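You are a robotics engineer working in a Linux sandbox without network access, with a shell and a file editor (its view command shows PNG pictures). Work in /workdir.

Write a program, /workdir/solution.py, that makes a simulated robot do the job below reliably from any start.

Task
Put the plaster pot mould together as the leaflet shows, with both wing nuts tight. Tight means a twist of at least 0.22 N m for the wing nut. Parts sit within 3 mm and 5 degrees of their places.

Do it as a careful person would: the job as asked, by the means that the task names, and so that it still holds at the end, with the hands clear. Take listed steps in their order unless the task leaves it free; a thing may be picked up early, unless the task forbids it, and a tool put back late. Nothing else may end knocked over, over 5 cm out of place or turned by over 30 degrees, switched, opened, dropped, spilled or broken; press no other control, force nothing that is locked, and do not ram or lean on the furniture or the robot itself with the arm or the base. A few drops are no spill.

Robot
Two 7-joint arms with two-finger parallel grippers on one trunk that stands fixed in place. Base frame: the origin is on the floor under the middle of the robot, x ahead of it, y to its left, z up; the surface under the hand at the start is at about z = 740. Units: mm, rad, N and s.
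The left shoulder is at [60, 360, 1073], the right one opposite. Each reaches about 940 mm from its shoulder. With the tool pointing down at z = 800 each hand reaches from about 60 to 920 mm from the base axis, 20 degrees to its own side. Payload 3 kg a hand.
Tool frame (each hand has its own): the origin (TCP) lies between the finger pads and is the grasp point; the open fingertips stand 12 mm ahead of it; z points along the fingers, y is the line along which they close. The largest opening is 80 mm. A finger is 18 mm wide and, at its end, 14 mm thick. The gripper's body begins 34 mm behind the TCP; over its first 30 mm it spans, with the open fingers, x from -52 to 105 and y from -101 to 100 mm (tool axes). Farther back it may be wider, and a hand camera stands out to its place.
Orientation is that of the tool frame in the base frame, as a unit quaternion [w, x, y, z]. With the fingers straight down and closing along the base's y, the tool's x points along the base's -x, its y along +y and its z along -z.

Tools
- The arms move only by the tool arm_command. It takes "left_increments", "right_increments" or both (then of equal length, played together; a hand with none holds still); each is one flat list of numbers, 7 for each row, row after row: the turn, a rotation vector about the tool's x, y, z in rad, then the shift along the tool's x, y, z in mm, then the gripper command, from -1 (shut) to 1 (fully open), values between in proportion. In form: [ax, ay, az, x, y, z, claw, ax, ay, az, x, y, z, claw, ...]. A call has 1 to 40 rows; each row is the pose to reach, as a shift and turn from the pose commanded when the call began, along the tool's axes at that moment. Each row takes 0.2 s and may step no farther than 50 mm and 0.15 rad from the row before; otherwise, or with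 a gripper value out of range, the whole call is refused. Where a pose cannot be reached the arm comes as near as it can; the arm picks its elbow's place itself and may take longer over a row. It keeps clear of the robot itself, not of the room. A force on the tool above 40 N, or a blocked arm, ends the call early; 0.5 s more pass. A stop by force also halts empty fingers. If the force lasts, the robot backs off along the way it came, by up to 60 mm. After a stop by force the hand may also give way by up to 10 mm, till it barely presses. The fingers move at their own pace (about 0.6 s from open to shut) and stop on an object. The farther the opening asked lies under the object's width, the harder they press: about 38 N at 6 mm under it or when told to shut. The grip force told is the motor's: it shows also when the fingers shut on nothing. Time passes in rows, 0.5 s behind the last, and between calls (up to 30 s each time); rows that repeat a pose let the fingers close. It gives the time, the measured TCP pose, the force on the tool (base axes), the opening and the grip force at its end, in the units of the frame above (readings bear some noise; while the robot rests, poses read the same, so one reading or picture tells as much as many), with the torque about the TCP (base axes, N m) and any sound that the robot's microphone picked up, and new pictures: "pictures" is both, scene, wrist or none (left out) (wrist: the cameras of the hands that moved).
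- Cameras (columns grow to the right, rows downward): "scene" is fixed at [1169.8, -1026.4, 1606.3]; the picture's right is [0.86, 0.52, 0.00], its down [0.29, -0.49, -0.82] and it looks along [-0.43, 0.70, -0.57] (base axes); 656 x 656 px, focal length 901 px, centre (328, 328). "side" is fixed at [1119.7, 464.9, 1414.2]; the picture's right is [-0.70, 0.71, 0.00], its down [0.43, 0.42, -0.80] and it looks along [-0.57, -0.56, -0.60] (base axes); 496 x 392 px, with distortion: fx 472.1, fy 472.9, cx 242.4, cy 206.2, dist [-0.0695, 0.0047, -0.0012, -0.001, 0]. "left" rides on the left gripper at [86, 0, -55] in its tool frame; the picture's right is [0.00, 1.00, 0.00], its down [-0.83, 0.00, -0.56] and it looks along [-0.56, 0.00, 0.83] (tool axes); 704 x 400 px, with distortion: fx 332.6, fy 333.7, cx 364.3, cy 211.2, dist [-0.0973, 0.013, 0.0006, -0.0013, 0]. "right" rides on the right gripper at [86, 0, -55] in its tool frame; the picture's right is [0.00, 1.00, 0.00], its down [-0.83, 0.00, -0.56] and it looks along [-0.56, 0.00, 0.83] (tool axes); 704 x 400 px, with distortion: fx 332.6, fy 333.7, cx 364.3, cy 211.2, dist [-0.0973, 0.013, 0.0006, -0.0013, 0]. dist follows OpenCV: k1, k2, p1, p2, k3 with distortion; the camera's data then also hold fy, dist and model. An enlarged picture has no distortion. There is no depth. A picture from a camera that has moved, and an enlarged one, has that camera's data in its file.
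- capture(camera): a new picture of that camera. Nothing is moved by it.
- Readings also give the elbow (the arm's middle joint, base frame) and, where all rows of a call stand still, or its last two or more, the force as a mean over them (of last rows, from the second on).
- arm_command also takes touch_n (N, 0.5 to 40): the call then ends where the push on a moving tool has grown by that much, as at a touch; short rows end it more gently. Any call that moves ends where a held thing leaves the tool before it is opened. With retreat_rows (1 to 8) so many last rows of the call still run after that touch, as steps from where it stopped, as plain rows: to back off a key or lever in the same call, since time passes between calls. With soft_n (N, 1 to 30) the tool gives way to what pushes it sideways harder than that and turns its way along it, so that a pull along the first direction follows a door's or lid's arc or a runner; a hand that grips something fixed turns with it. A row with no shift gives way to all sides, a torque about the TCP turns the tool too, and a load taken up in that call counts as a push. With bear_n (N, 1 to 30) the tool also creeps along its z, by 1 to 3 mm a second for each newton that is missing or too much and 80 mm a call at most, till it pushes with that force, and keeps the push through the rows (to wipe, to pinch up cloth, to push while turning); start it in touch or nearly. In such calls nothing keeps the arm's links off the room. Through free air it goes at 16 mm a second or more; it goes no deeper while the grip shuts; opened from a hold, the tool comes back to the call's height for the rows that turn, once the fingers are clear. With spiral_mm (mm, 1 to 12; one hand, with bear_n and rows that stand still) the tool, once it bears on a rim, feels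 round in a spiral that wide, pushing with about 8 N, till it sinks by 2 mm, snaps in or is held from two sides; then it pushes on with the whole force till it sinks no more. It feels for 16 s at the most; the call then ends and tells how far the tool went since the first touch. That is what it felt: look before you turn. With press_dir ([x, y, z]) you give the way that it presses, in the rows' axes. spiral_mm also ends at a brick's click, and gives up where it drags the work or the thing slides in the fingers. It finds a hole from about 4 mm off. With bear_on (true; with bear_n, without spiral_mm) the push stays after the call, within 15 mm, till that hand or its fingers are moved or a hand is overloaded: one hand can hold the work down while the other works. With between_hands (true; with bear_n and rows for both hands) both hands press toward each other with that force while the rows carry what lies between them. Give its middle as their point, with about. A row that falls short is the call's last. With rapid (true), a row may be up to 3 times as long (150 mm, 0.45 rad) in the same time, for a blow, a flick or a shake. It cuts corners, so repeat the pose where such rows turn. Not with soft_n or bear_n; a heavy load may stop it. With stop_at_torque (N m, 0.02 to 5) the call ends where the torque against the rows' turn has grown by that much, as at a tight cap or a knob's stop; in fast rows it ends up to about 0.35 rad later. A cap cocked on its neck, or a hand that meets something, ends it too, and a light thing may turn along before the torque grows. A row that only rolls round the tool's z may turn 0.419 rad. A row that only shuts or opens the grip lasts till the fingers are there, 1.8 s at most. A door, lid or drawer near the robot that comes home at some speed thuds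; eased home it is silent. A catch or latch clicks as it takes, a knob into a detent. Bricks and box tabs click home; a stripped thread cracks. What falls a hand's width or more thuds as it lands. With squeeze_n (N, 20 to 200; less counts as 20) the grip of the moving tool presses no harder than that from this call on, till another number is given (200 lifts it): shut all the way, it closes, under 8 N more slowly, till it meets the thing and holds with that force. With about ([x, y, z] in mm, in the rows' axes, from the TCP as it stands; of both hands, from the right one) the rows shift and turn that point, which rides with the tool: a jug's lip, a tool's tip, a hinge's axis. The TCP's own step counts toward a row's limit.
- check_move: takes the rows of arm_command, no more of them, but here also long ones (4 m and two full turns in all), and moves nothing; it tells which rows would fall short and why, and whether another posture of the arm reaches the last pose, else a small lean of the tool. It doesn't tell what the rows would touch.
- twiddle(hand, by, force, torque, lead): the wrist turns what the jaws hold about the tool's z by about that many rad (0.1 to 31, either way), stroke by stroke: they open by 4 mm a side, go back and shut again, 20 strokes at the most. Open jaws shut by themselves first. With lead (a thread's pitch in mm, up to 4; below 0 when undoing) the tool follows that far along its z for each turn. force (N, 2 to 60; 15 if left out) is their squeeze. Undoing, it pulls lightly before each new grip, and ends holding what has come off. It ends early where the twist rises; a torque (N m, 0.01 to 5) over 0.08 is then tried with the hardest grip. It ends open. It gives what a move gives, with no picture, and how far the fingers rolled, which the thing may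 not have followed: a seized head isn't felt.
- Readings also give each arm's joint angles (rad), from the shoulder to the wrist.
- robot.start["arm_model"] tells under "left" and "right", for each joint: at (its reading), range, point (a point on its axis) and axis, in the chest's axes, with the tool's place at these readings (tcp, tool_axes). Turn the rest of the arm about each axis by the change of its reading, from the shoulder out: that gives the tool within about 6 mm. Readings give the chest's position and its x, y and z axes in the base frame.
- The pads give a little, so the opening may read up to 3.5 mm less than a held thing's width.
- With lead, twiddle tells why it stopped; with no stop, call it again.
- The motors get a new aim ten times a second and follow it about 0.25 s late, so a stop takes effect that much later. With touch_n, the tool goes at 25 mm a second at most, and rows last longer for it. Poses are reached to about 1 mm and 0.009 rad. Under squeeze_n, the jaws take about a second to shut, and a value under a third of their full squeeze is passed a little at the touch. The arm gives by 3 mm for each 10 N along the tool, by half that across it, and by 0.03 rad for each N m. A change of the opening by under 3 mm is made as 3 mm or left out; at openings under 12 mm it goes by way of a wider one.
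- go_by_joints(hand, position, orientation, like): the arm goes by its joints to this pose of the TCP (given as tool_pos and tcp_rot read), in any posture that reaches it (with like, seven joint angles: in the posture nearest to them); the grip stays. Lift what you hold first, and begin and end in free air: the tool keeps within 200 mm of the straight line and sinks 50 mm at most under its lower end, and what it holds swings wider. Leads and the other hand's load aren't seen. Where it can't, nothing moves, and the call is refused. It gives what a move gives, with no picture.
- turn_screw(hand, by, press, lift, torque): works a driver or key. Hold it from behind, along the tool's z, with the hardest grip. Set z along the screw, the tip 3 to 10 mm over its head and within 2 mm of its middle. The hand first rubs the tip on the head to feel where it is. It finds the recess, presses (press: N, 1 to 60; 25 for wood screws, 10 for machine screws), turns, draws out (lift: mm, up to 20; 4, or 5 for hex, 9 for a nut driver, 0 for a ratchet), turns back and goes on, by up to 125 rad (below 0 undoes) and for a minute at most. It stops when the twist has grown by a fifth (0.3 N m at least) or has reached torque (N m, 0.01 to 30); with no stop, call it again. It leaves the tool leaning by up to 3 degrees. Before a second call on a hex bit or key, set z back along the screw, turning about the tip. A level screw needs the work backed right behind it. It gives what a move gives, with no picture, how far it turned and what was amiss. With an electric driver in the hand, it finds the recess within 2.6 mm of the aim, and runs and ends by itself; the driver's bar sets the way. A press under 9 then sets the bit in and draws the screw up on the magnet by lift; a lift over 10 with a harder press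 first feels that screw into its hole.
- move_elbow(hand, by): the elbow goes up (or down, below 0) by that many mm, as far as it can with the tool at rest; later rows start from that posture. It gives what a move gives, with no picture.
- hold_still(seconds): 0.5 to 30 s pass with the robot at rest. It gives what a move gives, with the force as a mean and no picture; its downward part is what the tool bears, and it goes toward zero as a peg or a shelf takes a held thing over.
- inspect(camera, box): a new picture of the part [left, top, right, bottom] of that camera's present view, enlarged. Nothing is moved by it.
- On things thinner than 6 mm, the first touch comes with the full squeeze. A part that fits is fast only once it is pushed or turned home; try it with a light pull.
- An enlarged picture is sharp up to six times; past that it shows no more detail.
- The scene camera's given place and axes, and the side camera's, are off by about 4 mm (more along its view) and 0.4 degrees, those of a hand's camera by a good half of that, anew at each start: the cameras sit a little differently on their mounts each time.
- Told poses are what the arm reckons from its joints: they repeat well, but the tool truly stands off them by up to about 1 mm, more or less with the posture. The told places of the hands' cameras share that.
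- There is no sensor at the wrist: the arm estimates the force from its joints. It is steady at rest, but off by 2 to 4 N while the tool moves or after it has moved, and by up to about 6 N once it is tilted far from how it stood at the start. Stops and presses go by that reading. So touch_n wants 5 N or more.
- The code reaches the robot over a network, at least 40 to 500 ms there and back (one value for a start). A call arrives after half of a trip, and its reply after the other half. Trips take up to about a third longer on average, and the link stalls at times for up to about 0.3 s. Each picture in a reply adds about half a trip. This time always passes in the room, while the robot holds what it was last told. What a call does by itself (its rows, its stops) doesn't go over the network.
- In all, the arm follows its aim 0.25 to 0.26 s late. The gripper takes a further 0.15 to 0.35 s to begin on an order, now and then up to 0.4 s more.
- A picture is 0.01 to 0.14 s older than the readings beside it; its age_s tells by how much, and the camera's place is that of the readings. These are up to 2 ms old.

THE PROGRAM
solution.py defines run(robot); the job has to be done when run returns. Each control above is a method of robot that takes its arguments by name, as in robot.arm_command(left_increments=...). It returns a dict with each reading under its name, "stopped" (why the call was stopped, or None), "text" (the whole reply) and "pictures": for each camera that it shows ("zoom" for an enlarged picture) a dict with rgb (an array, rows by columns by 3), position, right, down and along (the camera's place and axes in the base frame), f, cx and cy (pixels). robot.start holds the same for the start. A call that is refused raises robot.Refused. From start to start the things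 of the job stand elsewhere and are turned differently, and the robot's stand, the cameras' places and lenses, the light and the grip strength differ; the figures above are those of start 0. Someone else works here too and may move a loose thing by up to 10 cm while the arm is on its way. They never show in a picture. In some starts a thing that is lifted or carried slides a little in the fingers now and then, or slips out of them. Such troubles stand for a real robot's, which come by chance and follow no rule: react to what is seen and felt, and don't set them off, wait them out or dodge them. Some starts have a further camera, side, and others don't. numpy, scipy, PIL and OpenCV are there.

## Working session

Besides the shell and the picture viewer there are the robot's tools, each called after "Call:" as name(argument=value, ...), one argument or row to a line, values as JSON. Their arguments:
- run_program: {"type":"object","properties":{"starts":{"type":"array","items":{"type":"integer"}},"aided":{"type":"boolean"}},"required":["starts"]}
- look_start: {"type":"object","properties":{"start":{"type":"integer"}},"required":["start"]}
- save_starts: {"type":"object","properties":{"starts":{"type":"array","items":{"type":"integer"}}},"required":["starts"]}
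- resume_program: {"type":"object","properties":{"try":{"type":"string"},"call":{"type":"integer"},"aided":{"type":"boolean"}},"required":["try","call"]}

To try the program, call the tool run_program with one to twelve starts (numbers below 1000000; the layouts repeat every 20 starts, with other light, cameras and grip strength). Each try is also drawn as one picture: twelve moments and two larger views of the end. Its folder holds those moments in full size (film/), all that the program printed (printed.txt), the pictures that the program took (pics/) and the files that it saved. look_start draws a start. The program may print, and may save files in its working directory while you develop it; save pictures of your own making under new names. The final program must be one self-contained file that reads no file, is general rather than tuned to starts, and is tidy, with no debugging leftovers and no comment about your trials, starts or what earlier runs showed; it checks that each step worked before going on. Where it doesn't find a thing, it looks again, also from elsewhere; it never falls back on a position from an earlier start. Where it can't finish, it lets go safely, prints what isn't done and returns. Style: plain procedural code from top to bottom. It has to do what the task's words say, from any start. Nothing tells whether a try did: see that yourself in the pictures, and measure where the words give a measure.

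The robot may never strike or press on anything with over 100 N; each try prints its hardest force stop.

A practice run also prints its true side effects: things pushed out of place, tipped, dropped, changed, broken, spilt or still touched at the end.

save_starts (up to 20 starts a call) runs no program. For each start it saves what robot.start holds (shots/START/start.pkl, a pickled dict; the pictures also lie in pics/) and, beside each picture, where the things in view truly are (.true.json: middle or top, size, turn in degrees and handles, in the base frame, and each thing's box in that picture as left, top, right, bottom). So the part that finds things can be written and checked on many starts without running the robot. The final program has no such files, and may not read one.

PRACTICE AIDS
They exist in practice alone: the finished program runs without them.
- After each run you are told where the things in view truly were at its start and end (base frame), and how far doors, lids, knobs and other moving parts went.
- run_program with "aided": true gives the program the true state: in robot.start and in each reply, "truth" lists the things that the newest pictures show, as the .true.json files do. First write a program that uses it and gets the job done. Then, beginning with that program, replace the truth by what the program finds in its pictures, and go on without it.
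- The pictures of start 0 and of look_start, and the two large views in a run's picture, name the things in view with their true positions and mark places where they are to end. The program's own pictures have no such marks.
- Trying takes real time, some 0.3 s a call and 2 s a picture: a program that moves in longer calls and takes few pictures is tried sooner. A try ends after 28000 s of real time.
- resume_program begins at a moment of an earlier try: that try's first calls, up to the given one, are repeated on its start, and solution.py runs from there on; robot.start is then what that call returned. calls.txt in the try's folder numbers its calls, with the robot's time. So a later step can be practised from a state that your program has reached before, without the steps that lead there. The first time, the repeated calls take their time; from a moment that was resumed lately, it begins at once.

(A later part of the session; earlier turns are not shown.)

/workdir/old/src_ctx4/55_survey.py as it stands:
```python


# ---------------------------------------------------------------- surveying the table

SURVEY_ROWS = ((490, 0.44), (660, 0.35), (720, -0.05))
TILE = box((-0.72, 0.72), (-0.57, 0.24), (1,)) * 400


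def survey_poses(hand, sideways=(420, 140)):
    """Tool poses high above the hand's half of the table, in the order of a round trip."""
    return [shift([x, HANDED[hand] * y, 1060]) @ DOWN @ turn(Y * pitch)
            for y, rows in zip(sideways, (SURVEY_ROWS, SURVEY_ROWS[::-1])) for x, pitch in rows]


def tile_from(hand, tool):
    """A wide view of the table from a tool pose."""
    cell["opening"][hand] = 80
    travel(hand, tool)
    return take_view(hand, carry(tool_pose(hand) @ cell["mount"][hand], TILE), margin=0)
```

```bash
cd /workdir; cat src/35_map.py src/40_plan.py
```

```text
# ---------------------------------------------------------------- the map of heights

TABLE = 740.0
MAP_CORNER, MAP_SIZE = np.array([150, -900]), np.array([1000, 1800])
MARGINS = (1, 2, 4, 7, 12)


def tops_of(thing):
    """The map's cells, a millimetre each, that a thing covers, and the height of its top in each."""
    if thing.get("mapped") is not thing["pose"]:
        model, back = MODELS[thing["kind"]], inverse(thing["pose"])
        corners = carry(thing["pose"], model["corners"])[:, :2] - MAP_CORNER
        low, high = (np.clip(ends, 0, MAP_SIZE).astype(int) for ends in (corners.min(0), corners.max(0) + 2))
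        cells = np.mgrid[low[0]:high[0], low[1]:high[1]].reshape(2, -1).T
        above = carry(back, np.column_stack([cells + MAP_CORNER, np.full(len(cells), 1100.0)]))
        enter, leave = spans_of(model, above, -back[:3, 2])
        depth = np.where(leave > enter, enter, 1e3)[:, :model["solids"]].min(1)
        for cut in range(enter.shape[1] - 1, model["solids"] - 1, -1):
            depth = np.where((enter[:, cut] < depth + 0.1) & (leave[:, cut] > depth), leave[:, cut], depth)
        depth[depth > np.where(leave > enter, leave, 0)[:, :model["solids"]].max(1) - 0.1] = 1e3
        thing.update(mapped=thing["pose"], cells=tuple(cells.T), tops=1100.0 - depth)
    return thing["cells"], thing["tops"]


def heights_of(things):
    """The height in each cell of the table with these things and the clutter on it."""
    heights = cell["clutter"].copy()
    for thing in things:
        cells, tops = tops_of(thing)
        heights[cells] = np.maximum(heights[cells], tops)
    return heights


def height_maps(without=None):
    """For each margin the height of the highest thing within that margin of each cell."""
    heights = heights_of([thing for thing in cell["things"] if thing is not without])
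    maps = {0: heights}
    for margin in range(1, MARGINS[-1] + 1):
        heights = cv2.dilate(heights, cv2.getStructuringElement((cv2.MORPH_RECT, cv2.MORPH_CROSS)[margin % 2], (3, 3)))
        if margin in MARGINS:
            maps[margin] = heights
    return maps


def cells_under(points):
    return tuple((points[..., k] - np.float32(MAP_CORNER[k] - 0.5)).astype(np.int32).clip(0, MAP_SIZE[k] - 1) for k in range(2))


def gaps_under(points, maps, margins):
    """For each margin and each set of points: how high the set is above the map at the least."""
    rows, columns = cells_under(points)
    index = rows * int(MAP_SIZE[1]) + columns
    return np.array([(points[..., 2] - maps[margin].ravel()[index]).min(-1) for margin in margins])


def spread_over(poses, points):
    """The points as each of many poses carries them."""
    poses = poses.astype(np.float32)
    return points.astype(np.float32) @ poses[:, :3, :3].transpose(0, 2, 1) + poses[:, None, :3, 3]


def finger_points(tools, openings):
    one = FINGER["skin"]
    apart = (tools[:, :3, 1] * np.reshape(openings, (-1, 1)) / 2).astype(np.float32)[:, None]
    return np.hstack([spread_over(tools, one) + apart, spread_over(tools, one * [-1, -1, 1]) - apart])


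# ---------------------------------------------------------------- what the arms can do

SHOULDERS = {"left": np.array([60.0, 360, 1073]), "right": np.array([60.0, -360, 1073])}
HANDED = {"left": 1, "right": -1}
UPPER_ARM, FOREARM, ROLL_MIDDLE = 327.0, 393.0, -0.785
ARM_RING = lathe([(62, 0), (44, -44), (1, -62)], sides=8)


def wrists_for(hand, tools):
    """About where the wrist is for each tool pose."""
    along = tools[:, :3, 2]
    behind = tools[:, :3, 3] - 207 * along
    outward = unit((behind - SHOULDERS[hand]) * [1, 1, 0])
    return behind - 88 * unit(outward - along * (outward * along).sum(1, keepdims=True))


def arm_points(hand, tools):
    """Points on the underside of the wrist and the forearm, with the elbow up."""
    wrists = wrists_for(hand, tools)
    toward = unit(SHOULDERS[hand] - wrists)
    stretch = np.linalg.norm(SHOULDERS[hand] - wrists, axis=1, keepdims=True)
    bend = np.arccos(np.clip((stretch ** 2 + FOREARM ** 2 - UPPER_ARM ** 2) / (2 * stretch * FOREARM), -1, 1))
    forearm = toward * np.cos(bend) + unit(Z - toward * toward[:, 2:]) * np.sin(bend)
    middles = wrists[:, None] + forearm[:, None] * np.linspace(0, FOREARM, 12)[:, None]
    return (middles[:, :, None] + ARM_RING).reshape(len(tools), -1, 3).astype(np.float32)


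def rolls_for(hand, tools):
    """For each tool pose the arm's bearing, and about how far the last joint is from the middle of its range."""
    reach = wrists_for(hand, tools) - SHOULDERS[hand]
    bearing = np.arctan2(reach[:, 1], reach[:, 0])
    return bearing, wrapped(HANDED[hand] * (yaw_of(tools @ DOWN) - bearing) - ROLL_MIDDLE)


def effort_of(hand, tools):
    """How awkward each tool pose is for the arm; infinite where it is out of reach."""
    lean = np.arccos(np.clip(-tools[:, 2, 2], -1, 1))
    stretch = np.linalg.norm(wrists_for(hand, tools) - SHOULDERS[hand], axis=1)
    roll = np.abs(rolls_for(hand, tools)[1])
    strains = [lean / 0.6, (lean - 0.85) / 0.15, (stretch - 640) / 40, (roll - 1.5) / 0.7]
    effort = stretch / 700 + np.square(np.clip(strains, 0, None)).sum(0)
    return np.where((lean < 1.2) & (stretch < 708) & (stretch > 300) & (roll < 2.6), effort, np.inf)


def crowding_of(hand, tools, widths, maps, slack=4.5):
    """How near the hand comes to other things at each tool pose and above it; infinite where it would touch."""
    crowding = np.zeros(len(tools))
    for first in range(0, len(tools), 200):
        some = slice(first, first + 200)
        fingers = np.hstack([finger_points(tools[some], widths[some] + 2 * gap) for gap in (0.5, slack)])
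        body = np.hstack([spread_over(tools[some], HAND["skin"]), arm_points(hand, tools[some])])
        tight = np.vstack([gaps_under(fingers, maps, (1, 2, 4)) < np.array([[0.8], [1.2], [1.6]]),
                           gaps_under(body, maps, (4, 7, 12)) < np.array([[4], [7], [12]])])
        crowding[some] = np.where(tight[0] | tight[3], np.inf, np.array([0, 2.0, 1.0, 0, 2.0, 1.0]) @ tight)
    return crowding


def sweep(hand, start, goal, step=35.0, turn_step=0.13):
    """Poses from start to goal in a straight line, turning the way round that the wrist allows."""
    ends = np.array([start, goal])
    bearings, rolls = rolls_for(hand, ends)
    yaws = bearings + HANDED[hand] * (rolls + ROLL_MIDDLE)
    tilts = np.array([turn_onto(-Z, end[:3, 2]) for end in ends])
    turning = abs(yaws[1] - yaws[0]) + np.linalg.norm(tilts[1] - tilts[0])
    count = int(np.ceil(max(np.linalg.norm(goal[:3, 3] - start[:3, 3]) / step, turning / turn_step, 1)))
    shares = [np.array([1 - share, share]) for share in np.linspace(0, 1, count + 1)]
    return np.array([shift(both @ ends[:, :3, 3]) @ turn(both @ tilts) @ turn(Z * (both @ yaws)) @ DOWN for both in shares])


def lifts_for(hand, tools, opening, load, maps):
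    """How far each tool pose must be raised for the hand and its load to pass well over everything."""
    points = [spread_over(tools, HAND["skin"]), arm_points(hand, tools), finger_points(tools, opening)]
    if load is not None:
        points.append(spread_over(tools, load))
    return (16 - gaps_under(np.hstack(points), maps, (12,))[0]).clip(0)


def route(hand, start, goal, opening, load, maps):
    """Poses that go straight up from start, and poses that go on over everything and straight down to goal."""
    ends = np.array([start, goal])
    ends[:, 2, 3] += lifts_for(hand, ends, opening, load, maps)
    way = sweep(hand, *ends)
    fine = np.array([between(a, b, share) for a, b in zip(way, way[1:]) for share in (0, 0.33, 0.67)])
    lifts = lifts_for(hand, fine, opening, load, maps)
    way[:, 2, 3] = np.maximum(way[:, 2, 3], (fine[:, 2, 3] + lifts)[lifts > 0].max(initial=0))
    return straight(start, way[0]), [*way[1:], *straight(way[-1], goal), goal]


def within_reach(hand, tools):
    """Asks the robot whether the hand can come down to each of these poses in turn."""
    make_way(hand)
    way = [tool_pose(hand)]
    for tool in tools:
        over = shift(Z * 100) @ tool
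        way += [*sweep(hand, way[-1], over, 200, 0.7)[1:], tool, over]
    try:
        reply = cell["robot"].check_move(**{hand + "_increments": rows_through(hand, way[1:-1], [80] * len(way))})
    except cell["robot"].Refused:
        return False
    return hand + " hand would fall short" not in reply


# ---------------------------------------------------------------- planning grips

FINGER_TIP = 12.3

# Where the fingers may hold each kind: the point between them, the line along which they close, the width there,
# how far the fingertips may reach past the point, and what speaks against the place.
HOLDS = {
    "foot": [((x, 0, 13), Y, 58, (4, 8), (x / 45) ** 2) for x in range(-45, 46, 15)]
            + [((k * 28, y, 11), Z, 22, (4, 8), 0.5) for k in BOTH for y in (-14, 0, 14)],
    "pin": [((0, 0, 21), Y, 12, (-1, 0, 3, 6), 0)],
    "side": [((0, 14.5, 34), Y, 29, (4, 8), 0)]
            + [((k * CAVITY_X, 21.75, 36), Y, 14.5, (4,), 1.5) for k in BOTH]
            + [((k * 49, 14.5, z), Y, 29, (4, 8), 2.0) for k in BOTH for z in (20, 32)]
            + [((k * 30, y, 23), Z, 46, (4, 8), 0.5) for k in BOTH for y in (12, 21)],
    "plate": [((x, 0, 6), Y, 58, (1, 3.8), (x / 25) ** 2) for x in range(-30, 31, 15)],
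    "nut": [((0, 0, 5.5), Y, 19, (3.2,), 0), ((0, 0, 17), X, 42.6, (0, 3, 6), 0.5), ((0, 0, 7.5), Z, 15, (3, 6), 3.0)],
}

# The turns from upright in which a part may be stood on the table between two grips,
# and the leans from which it rocks back upright when it is let go.
STANDS = {"foot": [0 * X, Y * QUARTER], "pin": [0 * X, Y * QUARTER], "side": [0 * X, Y * QUARTER, -Y * QUARTER],
          "plate": [0 * X], "nut": [0 * X, X * 1.69]}
ROCKS = {"nut": [X * 0.3, Y * 0.3, X * 0.55, Y * 0.55]}
GOAL, START = -1, -2


def gap_between(model, points):
    near = points[((points > model["low"] - 3) & (points < model["high"] + 3)).all(1)]
    return distance_to(model, near).min(initial=3.0)


def grips_on(kind):
    """All tool poses, in a part's own frame, that hold it with the pads alone; with their widths and costs."""
    if kind not in cell["grips"]:
        model, grips = MODELS[kind], []
        for point, closing, width, bites, cost in HOLDS[kind]:
            for angle in np.arange(48) * np.pi / 24:
                along = turn(closing * angle)[:3, :3] @ (X if closing[2] else -Z)
                for way, bite in ((way, bite) for way in BOTH for bite in bites):
                    tool = shift(point - (FINGER_TIP - bite) * along)
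                    tool[:3, :3] = np.column_stack([np.cross(way * closing, along), way * closing, along])
                    fingers = np.vstack([finger_points(tool[None], width + gap)[0] for gap in (1, 9)])
                    if gap_between(model, fingers) > 0 and gap_between(model, carry(tool, HAND["skin"])) > 2.9:
                        grips.append((tool, width, cost + 0.2 * (max(bites) - bite)))
        cell["grips"][kind] = [np.array(column) for column in zip(*grips)]
    return cell["grips"][kind]


def spins_of(pose, count):
    return [pose @ turn(Z * 2 * np.pi * k / count) for k in range(count)]


def likenesses(kind, pose):
    """The poses in which a part can't be told from one in this pose."""
    if kind == "pin":
        level = np.arctan2(pose[2, 1], pose[2, 0])
        return spins_of(pose @ turn(Z * level), 24 if lean_of(pose) < 0.5 else 2)
    return spins_of(pose, 1 if kind == "side" else 2)


def standing(kind, turned, place, yaw):
    """The pose of a part that is turned from upright and stands with its middle over a place."""
    pose = turn(Z * yaw) @ turn(turned) @ shift(-MODELS[kind]["centre"])
    return shift(place - Z * carry(pose, MODELS[kind]["corners"])[:, 2].min()) @ pose


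def angle_between(pose, other):
    return float(np.linalg.norm(rotation_of(inverse(pose) @ other)))


def levelled(kind, pose):
    """The nearest pose with the same middle in which a part could rest on level ground."""
    rests = [turn(rest) for rest in RESTS.get(kind, [0 * X])]
    turns = [turn_onto(like[:3, :3] @ rest[2, :3], Z) for like in likenesses(kind, pose) for rest in rests]
    return turn_about(carry(pose, MODELS[kind]["centre"]), min(turns, key=np.linalg.norm)) @ pose


def free_places(thing, maps):
    """Level places on the table or a board with room for a part and the hand round it, well spread out."""
    kernel = np.ones((2 * int(MODELS[thing["kind"]]["radius"]) + 25,) * 2, np.uint8)
    highest, lowest = cv2.dilate(maps[0], kernel), cv2.erode(maps[0], kernel)
    room = ndimage.distance_transform_edt(maps[0] < TABLE + BOARD_TOP + 5)
    spots = np.mgrid[450:801:10, -420:421:10].reshape(2, -1).T
    cells = cells_under(spots)
    level = (highest[cells] - lowest[cells] < 1.5) & (highest[cells] < TABLE + BOARD_TOP + 3)
    worth = room[cells].clip(0, 110) - 0.25 * np.linalg.norm(spots - (middle_of(thing)[:2] + [600, 0]) / 2, axis=1)
    places = []
    for spot in np.column_stack([spots, maps[0][cells]])[level][np.argsort(-worth[level])]:
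        if len(places) < 8 and all(np.linalg.norm(spot - place) > 90 for place in places):
            places.append(spot)
    return places


def stations_of(thing, goals, maps):
    """The poses in which a part may be taken up, let go on its way, and left for good.

    Each comes with what speaks against it, and with START, GOAL or the number of the pose that the part settles in.
    """
    kind = thing["kind"]
    stations = [(start, 12 * angle_between(pose, start), START)
                for pose in likenesses(kind, thing["pose"]) for start in (pose, levelled(kind, pose))]
    for place in free_places(thing, maps):
        for yaw in np.arange(12) * np.pi / 6:
            upright = len(stations)
            for k, turned in enumerate(STANDS[kind] + ROCKS.get(kind, [])):
                stations.append((standing(kind, turned, place, yaw), 3.5 + 0.7 * k, upright + k * (k < len(STANDS[kind]))))
    return [np.array(column) for column in zip(*stations, *((goal, 0, GOAL) for goal in goals))]


def cheapest_way(costs, settled):
    """Up to three moves, each as hand, station, next station and grip, that take a part to a goal at least cost."""
    onward, stages, way = np.full(len(settled), np.inf), [], []
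    for _ in range(3):
        leaving = costs + np.select([settled == START, settled == GOAL], [np.inf, 0], onward[settled])[:, None]
        taking = costs + leaving.min(1, keepdims=True)
        onward = taking.min((0, 2))
        stages.append((taking, leaving))
    station = np.where(settled == START, onward, np.inf).argmin()
    while station != GOAL and np.isfinite(onward[station]):
        taking, leaving = stages.pop()
        side, grip = np.unravel_index(taking[:, station].argmin(), taking[:, station].shape)
        way.append((side, station, leaving[side, :, grip].argmin(), grip))
        station = settled[way[-1][2]]
    return way


def plan_move(thing, goals):
    """The best move that takes a part to one of its goals, or on toward them; None if there is none."""
    maps = height_maps(without=thing)
    grips, widths, grip_costs = grips_on(thing["kind"])
    poses, drawbacks, settled = stations_of(thing, goals, maps)
    tools = poses[:, None] @ grips
    costs = np.array([effort_of(hand, tools.reshape(-1, 4, 4)).reshape(len(poses), -1) + 0.4 * (hand != cell["busy"])
                      for hand in HANDS]) + drawbacks[:, None] + grip_costs / 2
    if thing["kind"] == "nut":
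        costs[:, -len(goals):, (grips[:, 2, 2] > -0.999) | (widths > 20)] = np.inf
    checked = set()
    while way := cheapest_way(costs, settled):
        unchecked = {(move[0], station) for move in way for station in move[1:3]} - checked
        checked |= unchecked
        for side, station in unchecked:
            some = np.flatnonzero(np.isfinite(costs[side, station]))
            costs[side, station, some] += crowding_of(HANDS[side], tools[station, some], widths[some], maps)
        if not unchecked:
            side, start, end, grip = way[0]
            if not within_reach(HANDS[side], tools[[start], grip]):
                costs[side, start, grip] = np.inf
            elif not within_reach(HANDS[side], tools[[start, end], grip]):
                costs[side, end, grip] = np.inf
            else:
                return {"hand": HANDS[side], "start": poses[start], "end": poses[end], "grip": grips[grip],
                        "width": widths[grip], "final": len(way) == 1}
    return None
```

```bash
cd /workdir; cat src/50_moves.py src/55_survey.py src/58_handling.py
```

```text
# ---------------------------------------------------------------- moving and looking

PARKED = {hand: shift([470, HANDED[hand] * 500, 1090]) @ DOWN for hand in HANDS}
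SEEN = 0.3
LOOSE, STANDING = (5, 5, 3, 0.15, 0.15, 0.15), (8, 8, 0.7, 0.003, 0.003, 0.1)


def make_way(hand):
    """Parks the other hand, if that is the one at work."""
    if cell["busy"] not in (hand, None):
        travel(cell["busy"], PARKED[cell["busy"]], 80)
        cell["busy"] = None


def travel(hand, goal, opening=None):
    """Takes a hand and its load to a pose, over everything on the table; the fingers open only once they are clear."""
    make_way(hand)
    cell["busy"] = hand
    before = cell["opening"][hand]
    opening = before if opening is None else opening
    load = carry(cell["grasp"], MODELS[cell["load"]["kind"]]["skin"]) if cell["load"] else None
    rise, onward = route(hand, tool_pose(hand), goal, max(opening, opening_of(hand)), load, height_maps(cell["load"]))
    stopped = play(hand, rise + onward, [before] * len(rise) + [opening] * len(onward))
    if stopped or np.linalg.norm(tool_pose(hand)[:3, 3] - goal[:3, 3]) > 8:
        note("travel", hand=hand, goal=goal[:3, 3], stopped=stopped)
        raise Setback(f"the {hand} hand didn't get where it was sent")


def viewpoints(point, distance, without=None):
    """The hand best placed to look at a point, and two poses from which its camera sees it from different sides."""
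    maps, all_maps = height_maps(without), height_maps()
    turns = np.array([turn(Z * yaw) @ DOWN @ turn(Y * pitch)
                      for yaw in np.arange(12) * np.pi / 6 for pitch in (-0.1, 0.2, 0.5)])
    pairs = []
    for hand in HANDS:
        cameras = turns @ cell["mount"][hand]
        sights = cameras[:, :3, 2]
        tools = turns.copy()
        tools[:, :3, 3] = point - cameras[:, :3, 3] - sights * distance
        lifts = lifts_for(hand, tools, 80, None, all_maps)
        tools[:, 2, 3] += lifts
        rays = point - sights[:, None] * np.linspace(30, distance, 60)[:, None]
        costs = effort_of(hand, tools) + lifts / 8 + 6 * (gaps_under(rays, maps, (4,))[0] < 0) + (hand != cell["busy"])
        apart = np.arccos(np.clip(sights @ sights.T, -1, 1))
        rolls = rolls_for(hand, tools)[1]
        both = costs[:, None] + costs + 12 * (0.75 - apart).clip(0) + 0.5 * np.abs(rolls[:, None] - rolls)
        first, second = np.unravel_index(both.argmin(), both.shape)
        pairs.append((both.min(), hand, [tools[first], tools[second]]))
    cost, hand, tools = min(pairs, key=lambda pair: pair[0])
    return hand, tools if np.isfinite(cost) else []


def middle_of(thing):
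    return carry(thing["pose"], MODELS[thing["kind"]]["centre"])


def outline_of(thing):
    return carry(thing["pose"], MODELS[thing["kind"]]["corners"])


def neighbours_of(thing, things=None):
    """The models and poses of the things that may hide parts of this one."""
    return [(MODELS[other["kind"]], shift(-3 * Z * ("board" in other["kind"])) @ other["pose"])
            for other in (cell["things"] if things is None else things)
            if other is not thing and np.linalg.norm(middle_of(other) - middle_of(thing))
            < MODELS[other["kind"]]["radius"] + MODELS[thing["kind"]]["radius"] + 50]


def views_of(thing):
    """Two close views of a thing from different sides."""
    hand, tools = viewpoints(middle_of(thing), 150 + 1.3 * MODELS[thing["kind"]]["radius"], thing)
    views = []
    for tool in tools:
        travel(hand, tool, 80)
        views.append(take_view(hand, outline_of(thing), margin=14))
    return [view for view in views if view]


def put_at(thing, pose):
    """Notes a thing's pose; if it belongs to the mould, the rest of the mould goes with it."""
    thing["pose"] = pose
    if "place" in thing:
        for member in cell["things"]:
            if "place" in member:
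                member["pose"] = pose @ inverse(thing["place"]) @ member["place"]


def refit(thing, views, reach, spread, guesses=()):
    """Fits a thing to the views, from where it is thought to be and from the guesses. Tells whether they show it."""
    views = [view for view in views if view]
    fits = [fit(MODELS[thing["kind"]], pose, views, reach, neighbours_of(thing), spread)
            for pose in (thing["pose"], *guesses)]
    pose, quality = max(fits, key=lambda result: result[1])
    before = thing["pose"]
    if quality > SEEN:
        put_at(thing, pose)
    note("refit", thing, views, q=quality, by=pose[:3, 3] - before[:3, 3], all=np.array([f[1] for f in fits]))
    return quality > SEEN


# ---------------------------------------------------------------- finding things

SURVEY_ROWS = ((490, 0.44), (660, 0.35), (720, -0.05))
TILE = box((-0.72, 0.72), (-0.57, 0.24), (1,)) * 400
CREDIBLE = 0.7


def survey_poses(hand, sideways):
    """Tool poses high above the hand's half of the table, in the order of a round trip."""
    return [shift([x, HANDED[hand] * y, 1060]) @ DOWN @ turn(Y * pitch)
            for y, rows in zip(sideways, (SURVEY_ROWS, SURVEY_ROWS[::-1])) for x, pitch in rows]


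def tiles_from(hand, sideways):
    """Wide views of strips of the table that lie so far to the hand's side."""
    views = []
    for tool in survey_poses(hand, sideways):
        travel(hand, tool, 80)
        views.append(take_view(hand, carry(tool_pose(hand) @ cell["mount"][hand], TILE), margin=0))
    return views


def survey():
    """Calibrates the hand cameras and maps everything on the table."""
    views = []
    for hand in HANDS:
        for tool in survey_poses(hand, (420, 140))[1:]:
            travel(hand, tool, 80)
            if calibrate_camera(hand):
                break
        tiles = tiles_from(hand, (420, 140))
        cell["tint"][hand] = table_tint(tiles)
        views += tiles
    cell["clutter"][:] = TABLE
    for kinds in (("rail board", "block board", "base", "plate", "leaflet", "foot", "side", "side"),
                  ("pin", "pin", "nut", "nut")):
        for kind in kinds:
            merit, pose = search(kind, views, cell["things"], tries=8 if kind in PLACES else 4)[0]
            if kind not in PLACES:
                pose[2, 3] = TABLE
            if kind in PLACES or kind == "base" or merit > CREDIBLE:
                cell["things"].append({"kind": kind, "pose": pose})
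            note("survey", cell["things"][-1], merit=merit)
        map_clutter(views)
    cell["base"] = things_of("base")[0]
    cell["base"]["place"] = np.eye(4)


def things_of(kind):
    return [thing for thing in cell["things"] if thing["kind"] == kind]


def apart_from(thing):
    """The things that neither are this one nor go with it."""
    return [other for other in cell["things"] if other is not thing and not ("place" in thing and "place" in other)]


def look_closely(thing):
    """Measures a thing's pose from two sides. Tells whether it is there."""
    kind, model, views = thing["kind"], MODELS[thing["kind"]], views_of(thing)
    if len(views) < 2:
        return False
    if kind == "base":
        pose, merit = fit(model, thing["pose"], views, 8, neighbours_of(thing), STANDING)[0], np.inf
    else:
        merit, pose = search(kind, views, apart_from(thing), middle_of(thing)[:2], (16, 16), tries=6)[0]
    shown = min(support(model, pose, [view], neighbours_of(thing)) for view in views)
    note("close", dict(thing, pose=pose), views, merit=merit, shown=shown)
    if shown < (0.42 if kind == "base" else SEEN) or merit < CREDIBLE:
        return False
    if kind in PLACES:
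        gap = gaps_under(carry(pose, model["skin"]), {0: heights_of(apart_from(thing))}, (0,))[0]
        pose = shift(-Z * gap * (abs(gap) < 2.5)) @ pose
    put_at(thing, pose)
    return True


def lookouts(thing):
    """Sets of wide views, first of the strip where a thing last was, then twice of the whole table."""
    y = np.clip(middle_of(thing)[1], -450, 450)
    yield tiles_from(HANDS[int(y < 0)], (abs(y),)), (660, y), (380, 200)
    for sideways in ((420, 140), (290, 20)):
        yield [view for hand in HANDS for view in tiles_from(hand, sideways)], (660, 0), (380, 620)


def locate(thing):
    """Measures where a thing is; if it isn't where it was, looks for it from elsewhere."""
    if look_closely(thing):
        return
    for views, around, within in lookouts(thing):
        tried = []
        for merit, pose in search(thing["kind"], views, apart_from(thing), around, within):
            note("candidate", dict(thing, pose=pose), merit=merit)
            if merit > CREDIBLE and len(tried) < 2 and all(np.linalg.norm(pose[:3, 3] - place) > 25 for place in tried):
                tried.append(pose[:3, 3])
                put_at(thing, pose)
                if look_closely(thing):
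                    return
    raise Unfinished(f"the {thing['kind']} is nowhere to be seen")


# ---------------------------------------------------------------- taking and placing

# How each kind comes to its place: two offsets from it at which the hand looks, and one from which it feels its way.
APPROACHES = {"foot": [(0, 0, 100), (0, 0, 14), (0, 0, 10)], "pin": [(0, 0, 85), (0, 0, 18), (0, 0, 14)],
              "side": [(0, 4, 75), (0, 4, 14), (0, 0.7, 7)], "plate": [(0, 60, 45), (0, 0, 30), (0, 0, 23)],
              "nut": [(0, 0, 35), (0, 0, 8), (0, 0, 3)]}


def way_out(tool):
    """The direction nearest to straight up in which the fingers slide off what is between them."""
    return unit(Z - tool[:3, 1] * tool[2, 1])


def widest_opening(hand, tool, width, thing):
    """The opening, as generous as the things around allow, with which to come down on a part."""
    maps = height_maps(without=thing)
    slacks = [slack for slack in (10, 7, 4.5) if width + 2 * slack <= 80]
    crowding = [crowding_of(hand, tool[None], np.array([width]), maps, slack)[0] for slack in slacks]
    return width + 2 * slacks[int(np.argmin(crowding)) if np.isfinite(crowding[-1]) else -1]


def draw_off(hand, opening):
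    """Opens the fingers so far and draws them off what they held."""
    cell["load"], tool = None, tool_pose(hand)
    set_opening(hand, opening)
    glide(hand, shift(way_out(tool) * 30) @ tool, step=8, rest=0)


def let_go(hand):
    draw_off(hand, widest_opening(hand, tool_pose(hand), cell["move"]["width"], cell["load"]))


def take(part, move):
    """Grips a part as the move says and lifts it."""
    hand, width = move["hand"], move["width"]
    part["pose"] = min(likenesses(part["kind"], part["pose"]), key=lambda pose: angle_between(pose, move["start"]))
    tool = move["start"] @ move["grip"]
    grip, opening = inverse(part["pose"]) @ tool, widest_opening(hand, tool, width, part)
    travel(hand, shift(way_out(tool) * 45) @ tool, opening)
    view = take_view(hand, outline_of(part), margin=8)
    height = part["pose"][2, 3]
    if view and not refit(part, [view], 3, (1, 1, 0.3, 0.005, 0.005, 0.02)):
        raise Setback(f"the {part['kind']} is no longer where it was")
    tool = shift(Z * (height - part["pose"][2, 3])) @ part["pose"] @ grip
    settle_at(hand, shift(way_out(tool) * 30) @ tool)
    short = press_to(hand, tool, step=4)
    if short < 2.5:
        set_opening(hand, 0)
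    note("gripped", hand=hand, short=short, width=width)
    if short >= 2.5 or abs(opening_of(hand) - width + 1.5) > 3.5:
        draw_off(hand, opening)
        raise Setback(f"the fingers missed the {part['kind']}")
    cell.update(load=part, move=move, grasp=inverse(tool_pose(hand)) @ part["pose"])
    glide(hand, shift(Z * 20) @ tool_pose(hand), step=7, rest=0)


def tool_for(pose):
    """Where the tool must be for the held part to have this pose."""
    return pose @ inverse(cell["grasp"])


def measure_load(hand, also=()):
    """Sees how the part lies in the hand. Gives the view, which also shows these points."""
    part, tool = cell["load"], tool_pose(hand)
    view = take_view(hand, np.vstack([outline_of(part), *also]), margin=8)
    guesses = [tool @ turn(Y * pivot) @ inverse(cell["move"]["grip"]) for pivot in (-0.25, 0, 0.25)]
    if not refit(part, [view], 4, (2, 2, 2, 0.05, 0.05, 0.05), guesses):
        raise Setback(f"the {part['kind']} isn't to be seen in the fingers")
    cell["grasp"] = inverse(tool) @ part["pose"]
    return view


def set_down(hand, pose):
    """Stands the held part on the table in this pose."""
    travel(hand, tool_for(shift(Z * 25) @ pose))
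    try:
        measure_load(hand)
    except Setback as setback:
        print(f"Setting down by touch: {setback}.")
    settle_at(hand, tool_for(shift(Z * 8) @ pose))
    short = press_to(hand, tool_for(shift(-Z * 3) @ pose), force=6, step=2)
    note("down", cell["load"], hand=hand, short=short)
    let_go(hand)


def bed_of(kind):
    """The member of the mould that a part of this kind must meet exactly."""
    return things_of("foot")[0] if kind in ("pin", "side") else cell["base"]


def bring_over(hand, place, offset, first=False):
    """Brings the held part to an offset from its place, and sees part and mould in one picture."""
    kind = cell["load"]["kind"]
    (travel if first else settle_at)(hand, tool_for(cell["base"]["pose"] @ place @ shift(offset)))
    view = measure_load(hand, [carry(cell["base"]["pose"] @ place, box((-25, 25), (-25, 25), (-8, 0)))])
    if not refit(bed_of(kind), [view], 2.5, (1.5, 1.5, 0.5, 0.003, 0.003, 0.01)) and first:
        raise Setback("the mould is no longer where it was")


def seat(hand, place):
    """Lowers the held part into its place on the base, feeling for the way in if it catches."""
    part = cell["load"]
    far, near, last = APPROACHES[part["kind"]]
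    bring_over(hand, place, far, first=True)
    for attempt in range(3):
        bring_over(hand, place, near)
        pose = cell["base"]["pose"] @ place
        settle_at(hand, tool_for(pose @ shift(last)))
        press_to(hand, tool_for(shift(-Z * 2.5) @ pose), step=2.5)
        note("touch", hand=hand, off=part["pose"][:3, 3] - pose[:3, 3])
        if attempt and part["pose"][2, 3] - pose[2, 3] > 1.7 and part["kind"] != "nut":
            play(hand, [tool_pose(hand)] * 2, bear_n=8, spiral_mm=3, press_dir=[float(n) for n in -tool_pose(hand)[2, :3]])
            note("spiral", hand=hand, off=part["pose"][:3, 3] - pose[:3, 3])
        if part["pose"][2, 3] - pose[2, 3] < 1.7:
            return
        glide(hand, shift(Z * (near[2] + pose[2, 3] - part["pose"][2, 3])) @ tool_pose(hand), step=5)
    raise Setback(f"the {part['kind']} doesn't go into its place")


def misplacement(part, place):
    """How far a part is from a place on the base, as a share of what is still right."""
    there = cell["base"]["pose"] @ place
    apart = np.linalg.norm(middle_of(part) - carry(there, MODELS[part["kind"]]["centre"]))
    turned = lean_of(part["pose"]) if part["kind"] == "pin" else angle_between(part["pose"], there)
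    return max(apart / 2.2, turned / 0.07)


def sits_right(part, place):
    """Looks whether a part that was let go sits in its place; if so, it belongs to the mould from now on."""
    views = views_of(part)
    shown = refit(part, views, 3, (2, 2, 2, 0.03, 0.03, 0.03))
    if part["kind"] != "plate":
        refit(bed_of(part["kind"]), views, 2, (1, 1, 0.5, 0.003, 0.003, 0.01))
    note("sits", part, off=(inverse(cell["base"]["pose"] @ place) @ part["pose"])[:3, 3], share=misplacement(part, place))
    if shown and misplacement(part, place) < 1:
        part.update(place=place, pose=cell["base"]["pose"] @ place)
    return "place" in part
```

```bash
cd /workdir; cat src/60_nuts.py src/90_main.py exp_common.py
```

```text
# ---------------------------------------------------------------- the wing nuts

PITCH, THREAD_START, NUT_GRIP, WINGS_FREE, TIGHT = 1.25, 7.5, 14.8, 56.0, 0.45


def height_of(nut):
    """How high a nut on its stud is above the plate."""
    return nut["place"][2, 3] - NUT_LEVEL


def note_on_stud(nut, pose):
    """Takes a nut's height and turn from a pose, and the rest from its stud."""
    seen = inverse(cell["base"]["pose"]) @ pose
    nut["place"] = shift([np.sign(seen[0, 3]) * STUD_X, 0, seen[2, 3]]) @ turn(Z * yaw_of(seen))
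    nut["pose"] = cell["base"]["pose"] @ nut["place"]


def see_nut(hand, nut):
    """Measures the height and the turn of a nut on its stud, and where the mould now stands."""
    view = take_view(hand, carry(nut["pose"], box((-24, 24), (-24, 24), (-5, 22))))
    fits = [fit(MODELS["nut"], nut["pose"] @ turn(Z * lag), [view], 2.5, spread=(0.7, 0.7, 2, 0.01, 0.01, 0.15))
            for lag in (-0.25, 0, 0.25, 0.5, 0.75)]
    pose, quality = max(fits, key=lambda result: result[1])
    note("nut", dict(nut, pose=pose), [view], q=quality, high=(inverse(cell["base"]["pose"]) @ pose)[2, 3] - NUT_LEVEL,
         off=pose[:2, 3] - nut["pose"][:2, 3], lag=wrapped(yaw_of(pose) - yaw_of(nut["pose"])))
    if quality < 0.4 or np.linalg.norm(pose[:2, 3] - nut["pose"][:2, 3]) > 2.5:
        raise Setback("a wing nut isn't to be seen on its stud")
    note_on_stud(nut, pose)


def room_to_turn(hand, tools):
    """About how far the wrist can turn a nut on from each of these tool poses."""
    return HANDED[hand] * rolls_for(hand, np.array(tools))[1] + 2.5


def stroke_start(hand, nut):
    """The tool pose across the nut's boss from which the wrist has room for half a turn."""
    tools = [shift(nut["pose"][:3, 3] + Z * (NUT_GRIP - min(height_of(nut), 0))) @ turn(Z * yaw) @ DOWN
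             for yaw in yaw_of(nut["pose"]) + np.array([0, np.pi])]
    return tools[np.abs(room_to_turn(hand, tools) - 3.6).argmin()]


def regrip(hand, nut):
    """Lets go of a nut, turns back round it and grips it for the next stroke."""
    here, start = tool_pose(hand), stroke_start(hand, nut)
    back = np.subtract(*room_to_turn(hand, [here, start]))
    way = [here, *straight(here, start @ turn(-Z * back)), *rolled(start @ turn(-Z * back), back), start]
    if play(hand, way + [start] * 2, [WINGS_FREE] * len(way) + [0] * 2) or not 13.5 < opening_of(hand) < 21:
        note("regrip", hand=hand)
        raise Setback("the fingers missed the wing nut")
    return start


def stroke(hand, nut, most, step, **options):
    """Grips a nut anew and turns it on by so much at most. Gives how far the hand turned and why it stopped."""
    start = regrip(hand, nut)
    angle = min(most, room_to_turn(hand, [start])[0])
    stopped = play(hand, rolled(start, angle, step), **options)
    turned = angle / 2 + wrapped(yaw_of(start @ DOWN) - yaw_of(tool_pose(hand) @ DOWN) - angle / 2)
    note_on_stud(nut, shift(-Z * PITCH * turned / (2 * np.pi)) @ nut["pose"] @ turn(-Z * turned))
    note("stroke", hand=hand, turned=turned, high=height_of(nut), s=stopped and stopped[-40:])
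    return turned, stopped


def start_thread(hand, nut):
    """Gives the held nut, which touches the tip of its stud, its first turn under a light push."""
    here, top = tool_pose(hand), nut["pose"][2, 3]
    angle = min(room_to_turn(hand, [here])[0], 4.7)
    stopped = play(hand, rolled(here, angle, 0.2), bear_n=4)
    note("thread", nut, hand=hand, sank=top - nut["pose"][2, 3], angle=angle, s=stopped)
    measure_load(hand)
    stud = cell["base"]["pose"] @ cell["move"]["place"]
    if stopped or np.linalg.norm(nut["pose"][:2, 3] - stud[:2, 3]) > 2.5 or nut["pose"][2, 3] > stud[2, 3] + 0.7:
        raise Setback("the thread didn't take")
    cell["load"] = None
    note_on_stud(nut, nut["pose"])
    nut["hand"] = hand


def run_down(nut, leave=0.5):
    """Turns a nut down its stud till it is so high above the plate, and sees that it follows."""
    hand, stalls = nut["hand"], 0
    while height_of(nut) > leave + 0.15:
        before = height_of(nut)
        for _ in range(1 if before > 6 else 3):
            left = (height_of(nut) - leave) / PITCH * 2 * np.pi
            if left > 0.5 and stroke(hand, nut, min(left, np.pi), 0.4, **({"bear_n": 4} if before > 6 or stalls else {}))[1]:
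                raise Setback("a wing nut jams on its stud")
        expected = height_of(nut)
        see_nut(hand, nut)
        stalls = stalls + 1 if height_of(nut) - expected > max(0.45, 0.6 * (before - expected)) else 0
        if stalls > 2:
            raise Setback("a wing nut doesn't run down its stud")


def reach_nut(nut):
    """Brings the open fingers down round a nut on its stud."""
    hand = nut["hand"]
    travel(hand, shift(Z * 28) @ stroke_start(hand, nut), WINGS_FREE)
    see_nut(hand, nut)
    settle_at(hand, shift(Z * 22) @ stroke_start(hand, nut))
    if press_to(hand, stroke_start(hand, nut), step=5) > 2.5:
        raise Setback("the fingers don't get round the wing nut")


def twist_on(hand):
    return cell["readings"][hand + "_wrist_torque"][2]


def tighten(nut):
    """Turns a nut on till it resists firmly. Gives how far it turned."""
    hand, total = nut["hand"], 0.0
    reach_nut(nut)
    for _ in range(8):
        before = yaw_of(nut["pose"])
        turned, stopped = stroke(hand, nut, 1.55, 0.04, stop_at_torque=TIGHT)
        trace = [twist_on(hand)]
        for _ in range(3):
            call("hold_still", seconds=0.5)
            trace.append(twist_on(hand))
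        see_nut(hand, nut)
        total += wrapped(before - yaw_of(nut["pose"]), np.pi + 1)
        note("tighten", hand=hand, total=total, trace=np.array(trace))
        if stopped:
            draw_off(hand, WINGS_FREE)
            return total
    raise Setback("a wing nut turns without getting tight")


# ---------------------------------------------------------------- the job

NUT_REACH = 775.0


def draw_base_near():
    """Slides the base along its length by its near stud, if the far one is at the end of both arms' reach."""
    base = cell["base"]
    studs = sorted((carry(base["pose"], [k * STUD_X, 0, STUD_TOP - 14]) for k in BOTH), key=lambda stud: stud[0])
    maps, way = height_maps(without=base), unit(studs[0] - studs[1])
    rim = carry(base["pose"], MODELS["base"]["skin"])
    pulls = [pull for pull in range(0, 43, 3) if not pull or gaps_under(rim + pull * way, maps, (7,))[0] > -1]
    pull = min(pulls, key=lambda pull: max(NUT_REACH, min(np.linalg.norm((studs[1] + pull * way - shoulder)[:2])
                                                          for shoulder in SHOULDERS.values())))
    if pull < 9:
        return
    tools = np.array([shift(studs[0]) @ turn(Z * (yaw_of(base["pose"]) + k * QUARTER)) @ DOWN for k in range(4)])
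    costs = np.array([effort_of(hand, tools) + crowding_of(hand, tools, np.full(4, 8), maps, 12)
                      + crowding_of(hand, shift(pull * way) @ tools, np.full(4, 8), maps, 12) for hand in HANDS])
    side, best = np.unravel_index(costs.argmin(), costs.shape)
    hand, tool = HANDS[side], tools[best]
    travel(hand, shift(Z * 45) @ tool, 32)
    if press_to(hand, tool, step=5) < 2.5:
        set_opening(hand, 0)
        note("stud", hand=hand, pull=pull)
        if opening_of(hand) > 4:
            start = tool_pose(hand)
            glide(hand, shift(pull * way) @ start, step=4, touch_n=25)
            put_at(base, tool_pose(hand) @ inverse(start) @ base["pose"])
    draw_off(hand, 32)
    locate(base)


def free_goals(kind):
    """The places on the base that still lack a part of this kind, in each turn in which it may sit there."""
    taken = [carry(part["place"], MODELS[kind]["centre"])[:2] for part in things_of(kind) if "place" in part]
    free = [place for place in PLACES[kind]
            if all(np.linalg.norm(carry(place, MODELS[kind]["centre"])[:2] - spot) > 10 for spot in taken)]
    if kind == "nut":
        return [like for place in free for like in spins_of(shift(Z * THREAD_START) @ place, 24)]
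    return [like for place in free for like in likenesses(kind, place)]


def recover():
    """After a setback: puts a part that is still held back where it came from, and measures the mould anew."""
    hand = cell["busy"]
    if cell["load"]:
        glide(hand, shift(Z * 15) @ tool_pose(hand), step=3, touch_n=15)
        set_down(hand, cell["move"]["start"])
    locate(cell["base"])


def persist(step, *arguments):
    """Does a step, again and again with a recovery after each setback, till it tells that it is done."""
    troubled = False
    for _ in range(10):
        try:
            checkpoint(step, arguments)
            if troubled:
                recover()
                troubled = False
            if step(*arguments):
                return
        except (Setback, cell["robot"].Refused) as setback:
            print(f"Trying again: {setback}.")
            troubled = True
    raise Unfinished("it went wrong too often")


def advance(part):
    """Moves a part once, to its place or on toward it. Tells whether it now is in its place."""
    locate(part)
    places = free_goals(part["kind"])
    there = min(places, key=lambda place: misplacement(part, place))
    if part["kind"] != "nut" and misplacement(part, there) < 1.5 and sits_right(part, there):
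        return True
    move = plan_move(part, [cell["base"]["pose"] @ place for place in places])
    if not move:
        raise Setback(f"there is no way to grip the {part['kind']}")
    note("plan " + xdesc(move))
    hand, move["place"] = move["hand"], inverse(cell["base"]["pose"]) @ move["end"]
    take(part, move)
    if not move["final"]:
        set_down(hand, move["end"])
        return False
    if part["kind"] == "nut":
        spins = spins_of(move["place"], 24)
        tools = [tool_for(cell["base"]["pose"] @ place) for place in spins]
        move["place"] = spins[np.abs(room_to_turn(hand, tools) - 4.7).argmin()]
    seat(hand, move["place"])
    if part["kind"] == "nut":
        start_thread(hand, part)
        return True
    let_go(hand)
    return sits_right(part, move["place"])


def screw_on(nut):
    """Puts a nut on a stud and runs it down to just above the plate. Tells whether it is there."""
    if "place" in nut:
        try:
            reach_nut(nut)
        except Setback:
            del nut["place"]
            raise
    elif not advance(nut):
        return False
    try:
        run_down(nut)
    finally:
        draw_off(nut["hand"], WINGS_FREE)
    return True


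def tighten_both():
    """Tightens the nuts in turn till the one that was tightened before the other turns no further."""
    nuts = things_of("nut")[::-1]
    for turn_number in range(8):
        turned = tighten(nuts[turn_number % 2])
        locate(cell["base"])
        if turn_number > 1 and turned < 0.2:
            return True
    return False


def retire():
    """Lets go of whatever is held where it can't fall, and takes the hand away."""
    hand = cell["busy"]
    for step in (lambda: cell["load"] and set_down(hand, cell["move"]["start"]),
                 lambda: cell["load"] and let_go(hand),
                 lambda: hand and travel(hand, PARKED[hand], 80)):
        try:
            step()
        except (Setback, cell["robot"].Refused) as setback:
            print(f"While clearing the hands: {setback}.")


def run(robot):
    cell.update(robot=robot, readings=dict(robot.start), opening={hand: 80 for hand in HANDS}, busy="right", load=None,
                things=[], grips={}, tint={}, clutter=np.full(MAP_SIZE, 1015, np.float32))
    cell["mount"] = {hand: told_mount(hand) for hand in HANDS}
    left = ["base", *(kind for kind in PLACES for _ in PLACES[kind]), "tightening"]
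    try:
        survey()
        locate(cell["base"])
        draw_base_near()
        left.remove("base")
        for kind in PLACES:
            for part in things_of(kind):
                persist(screw_on if kind == "nut" else advance, part)
                left.remove(kind)
        persist(tighten_both)
        print("The mould is put together and both wing nuts are tight.")
    except (Unfinished, Setback, robot.Refused) as trouble:
        print(f"Stopped, because {trouble}. Not done: {', '.join(left)}.")
    retire()


import pickle,time
np.set_printoptions(precision=2,suppress=True,linewidth=150)
NAMES={'mould base':'base','plaster foot piece':'foot','drain pin':'pin','plaster side piece':'side','pouring plate':'plate','wing nut':'nut'}
def xinit(robot):
    cell.update(robot=robot,readings=dict(robot.start),opening={h:80 for h in HANDS})
    cell['mount']={h:told_mount(h) for h in HANDS}; cell['truth0']=robot.start.get('truth')
def xtruth(kind):
    out=[]
    for t in cell['truth0']:
        if NAMES.get(t['name'])==kind:
            out.append(shift(t['centre'])@turn(Z*np.radians(t['yaw']))@shift(-MODELS[kind]['centre']))
    return out
def lookpose(hand,p,dist,R):
    c=R@cell['mount'][hand]; return shift(np.array(p)-c[:3,3]-c[:3,2]*dist)@R
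def xsave(name,view,items=()):
    im=view['rgb'].copy()
    for m,T in items:
        for p in edges_in_view(m,T,view,[o for o in items if o[1] is not T],most=1500)[1]: cv2.circle(im,(int(round(p[0]*16)),int(round(p[1]*16))),8,(255,0,0),-1,cv2.LINE_AA,4)
    cv2.imwrite(name+'.png',im[...,::-1])
    pickle.dump({k:v for k,v in view.items() if k!='smooth'},open(name+'.pkl','wb'))
def xlook(hand,kind,T,name,reach=4,others=(),**kw):
    m=MODELS[kind]; v=take_view(hand,carry(T,m['corners']),margin=8)
    T2,q=fit(m,T,[v],reach,others,**kw); xsave(name,v,[(m,T2)]); print(name,'q %.2f'%q,T2[:3,3],'lean %.1f'%np.degrees(lean_of(T2)),'yaw %.1f'%np.degrees(np.arctan2(T2[1,0],T2[0,0]))); return T2
def st(hand,msg=''):
    r=cell['readings']; print(msg,'p',np.array(r[hand+'_tool_pos']),'F',force_on(hand),'Tz',r[hand+'_wrist_torque'][2],'gap',opening_of(hand),'gf',r[hand+'_grip_force'],r['stopped'] or '', {k:v for k,v in r.items() if 'sound' in k or 'heard' in k})
def xthings(truth):
    things=[]; cell['clutter']=np.full(MAP_SIZE,TABLE,np.float32)
    for t in truth:
        k=NAMES.get(t['name']) or {'leaflet':'leaflet'}.get(t['name'])
        if t['name']=='ware board': k='block board' if t['size'][0]<210 else 'rail board'
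        if t['name']=='tea towel':
            i,j=(np.array(t['centre'][:2])-MAP_CORNER).astype(int); cell['clutter'][i-100:i+100,j-80:j+80]=798
        if k:
            R=turn(Z*np.radians(t['yaw']))@turn(X*np.radians(t['tilt'] if t['tilt']>20 else 0))
            things.append({'kind':k,'pose':shift(t['centre'])@R@shift(-MODELS[k]['centre'])})
    cell['things']=things; cell.setdefault('grips',{})
def xdesc(m):
    a,b=m['start']@m['grip'],m['end']@m['grip']; L=lambda T:np.degrees(np.arccos(np.clip(-T[2,2],-1,1)))*np.sign(T[2,0]+1e-9)
    return '%s w%.0f g%s pitch %.0f>%.0f roll %.1f>%.1f %s %s lean %.0f'%(m['hand'][0],m['width'],m['grip'][:3,3].round(),L(a),L(b),*rolls_for(m['hand'],np.array([a,b]))[1],'FINAL' if m['final'] else 'stop',m['end'][:3,3].round(),np.degrees(lean_of(m['end'])))
def note(what,thing=None,views=(),**kw):
    n=cell['n']=cell.get('n',0)+1; s='%d t%.0f %s'%(n,cell['readings'].get('t',0),what)
    if thing:
        T=thing['pose']; s+=' %s %s yaw %.1f lean %.1f'%(thing['kind'],T[:3,3],np.degrees(np.arctan2(T[1,0],T[0,0])),np.degrees(lean_of(T)))
        for k,v in enumerate(views):
            if v: xsave('n%03d_%d_%s'%(n,k,thing['kind']),v,[(MODELS[thing['kind']],T)],neighbours_of(thing))
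    h=kw.pop('hand',None)
    if h: r=cell['readings']; s+=' p %s F %s Tz %.2f gap %.1f'%(np.array(r[h+'_tool_pos']),force_on(h),r[h+'_wrist_torque'][2],opening_of(h))
    s=' '.join(' '.join([s,*['%s %s'%(k,np.round(v,2) if isinstance(v,(float,np.floating,np.ndarray)) else v) for k,v in kw.items()]]).split()); open('log.txt','a').write(s+'\n')
def xsave(name,view,items=(),others=()):
    im=view['rgb'].copy()
    for m,T in items:
        for p in edges_in_view(m,T,view,others,most=1500)[1]: cv2.circle(im,(int(round(p[0]*16)),int(round(p[1]*16))),8,(255,0,0),-1,cv2.LINE_AA,4)
    cv2.imwrite(name+'.jpg',im[...,::-1])
    pickle.dump({**{k:v for k,v in view.items() if k not in('smooth','blinds','tint')},'blinds':[b[1] for b in view['blinds']],'pose':items[0][1] if items else None},open(name+'.pkl','wb'))
def xresume(robot):
    pics={h:robot.capture(camera=h) for h in (*HANDS,'scene')}
    robot.start.update(robot.hold_still(seconds=0.5)); robot.start['pictures']={h:pics[h]['pictures'][h] for h in HANDS}
    xinit(robot); seen={}
    for p in pics.values():
        for t in p.get('truth',[]): seen[(t['name'],tuple(t['centre']))]=t
    xthings(list(seen.values())); cell.update(load=None,busy=None)
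def xupdate(th):
    c=[t for t in call('capture',camera='scene')['truth'] if NAMES.get(t['name'])==th['kind']]
    t=min(c,key=lambda t:np.linalg.norm(t['centre']-middle_of(th)))
    th['pose']=shift(t['centre'])@turn(Z*np.radians(t['yaw']))@shift(-MODELS[th['kind']]['centre'])

_call=call
def call(control,**a):
    cell['calls']=cell.get('calls',0)+1
    return _call(control,**a)
_print=print
def print(*a,**k):
    _print(*a,**k)
    if 'robot' in cell: open('log.txt','a').write('>>> '+' '.join(map(str,a))+'\n')
def checkpoint(step,args):
    if cell['load']: return
    r=cell['robot'].hold_still(seconds=0.5) if 0 else None
    st={k:v for k,v in cell.items() if k not in('robot','readings','grips','clutter','things','base')}
    st['things']=[{k:v for k,v in t.items() if k not in('mapped','cells','tops')} for t in cell['things']]; st['clutter']=cell['clutter'].astype(np.float16)
    st['lens']={h:{k:v for k,v in cell['robot'].start['pictures'][h].items()} for h in HANDS}
    note('checkpoint %s'%step.__name__,calls=cell['calls']); pickle.dump(st,open('state%03d.pkl'%cell['n'],'wb'))
```

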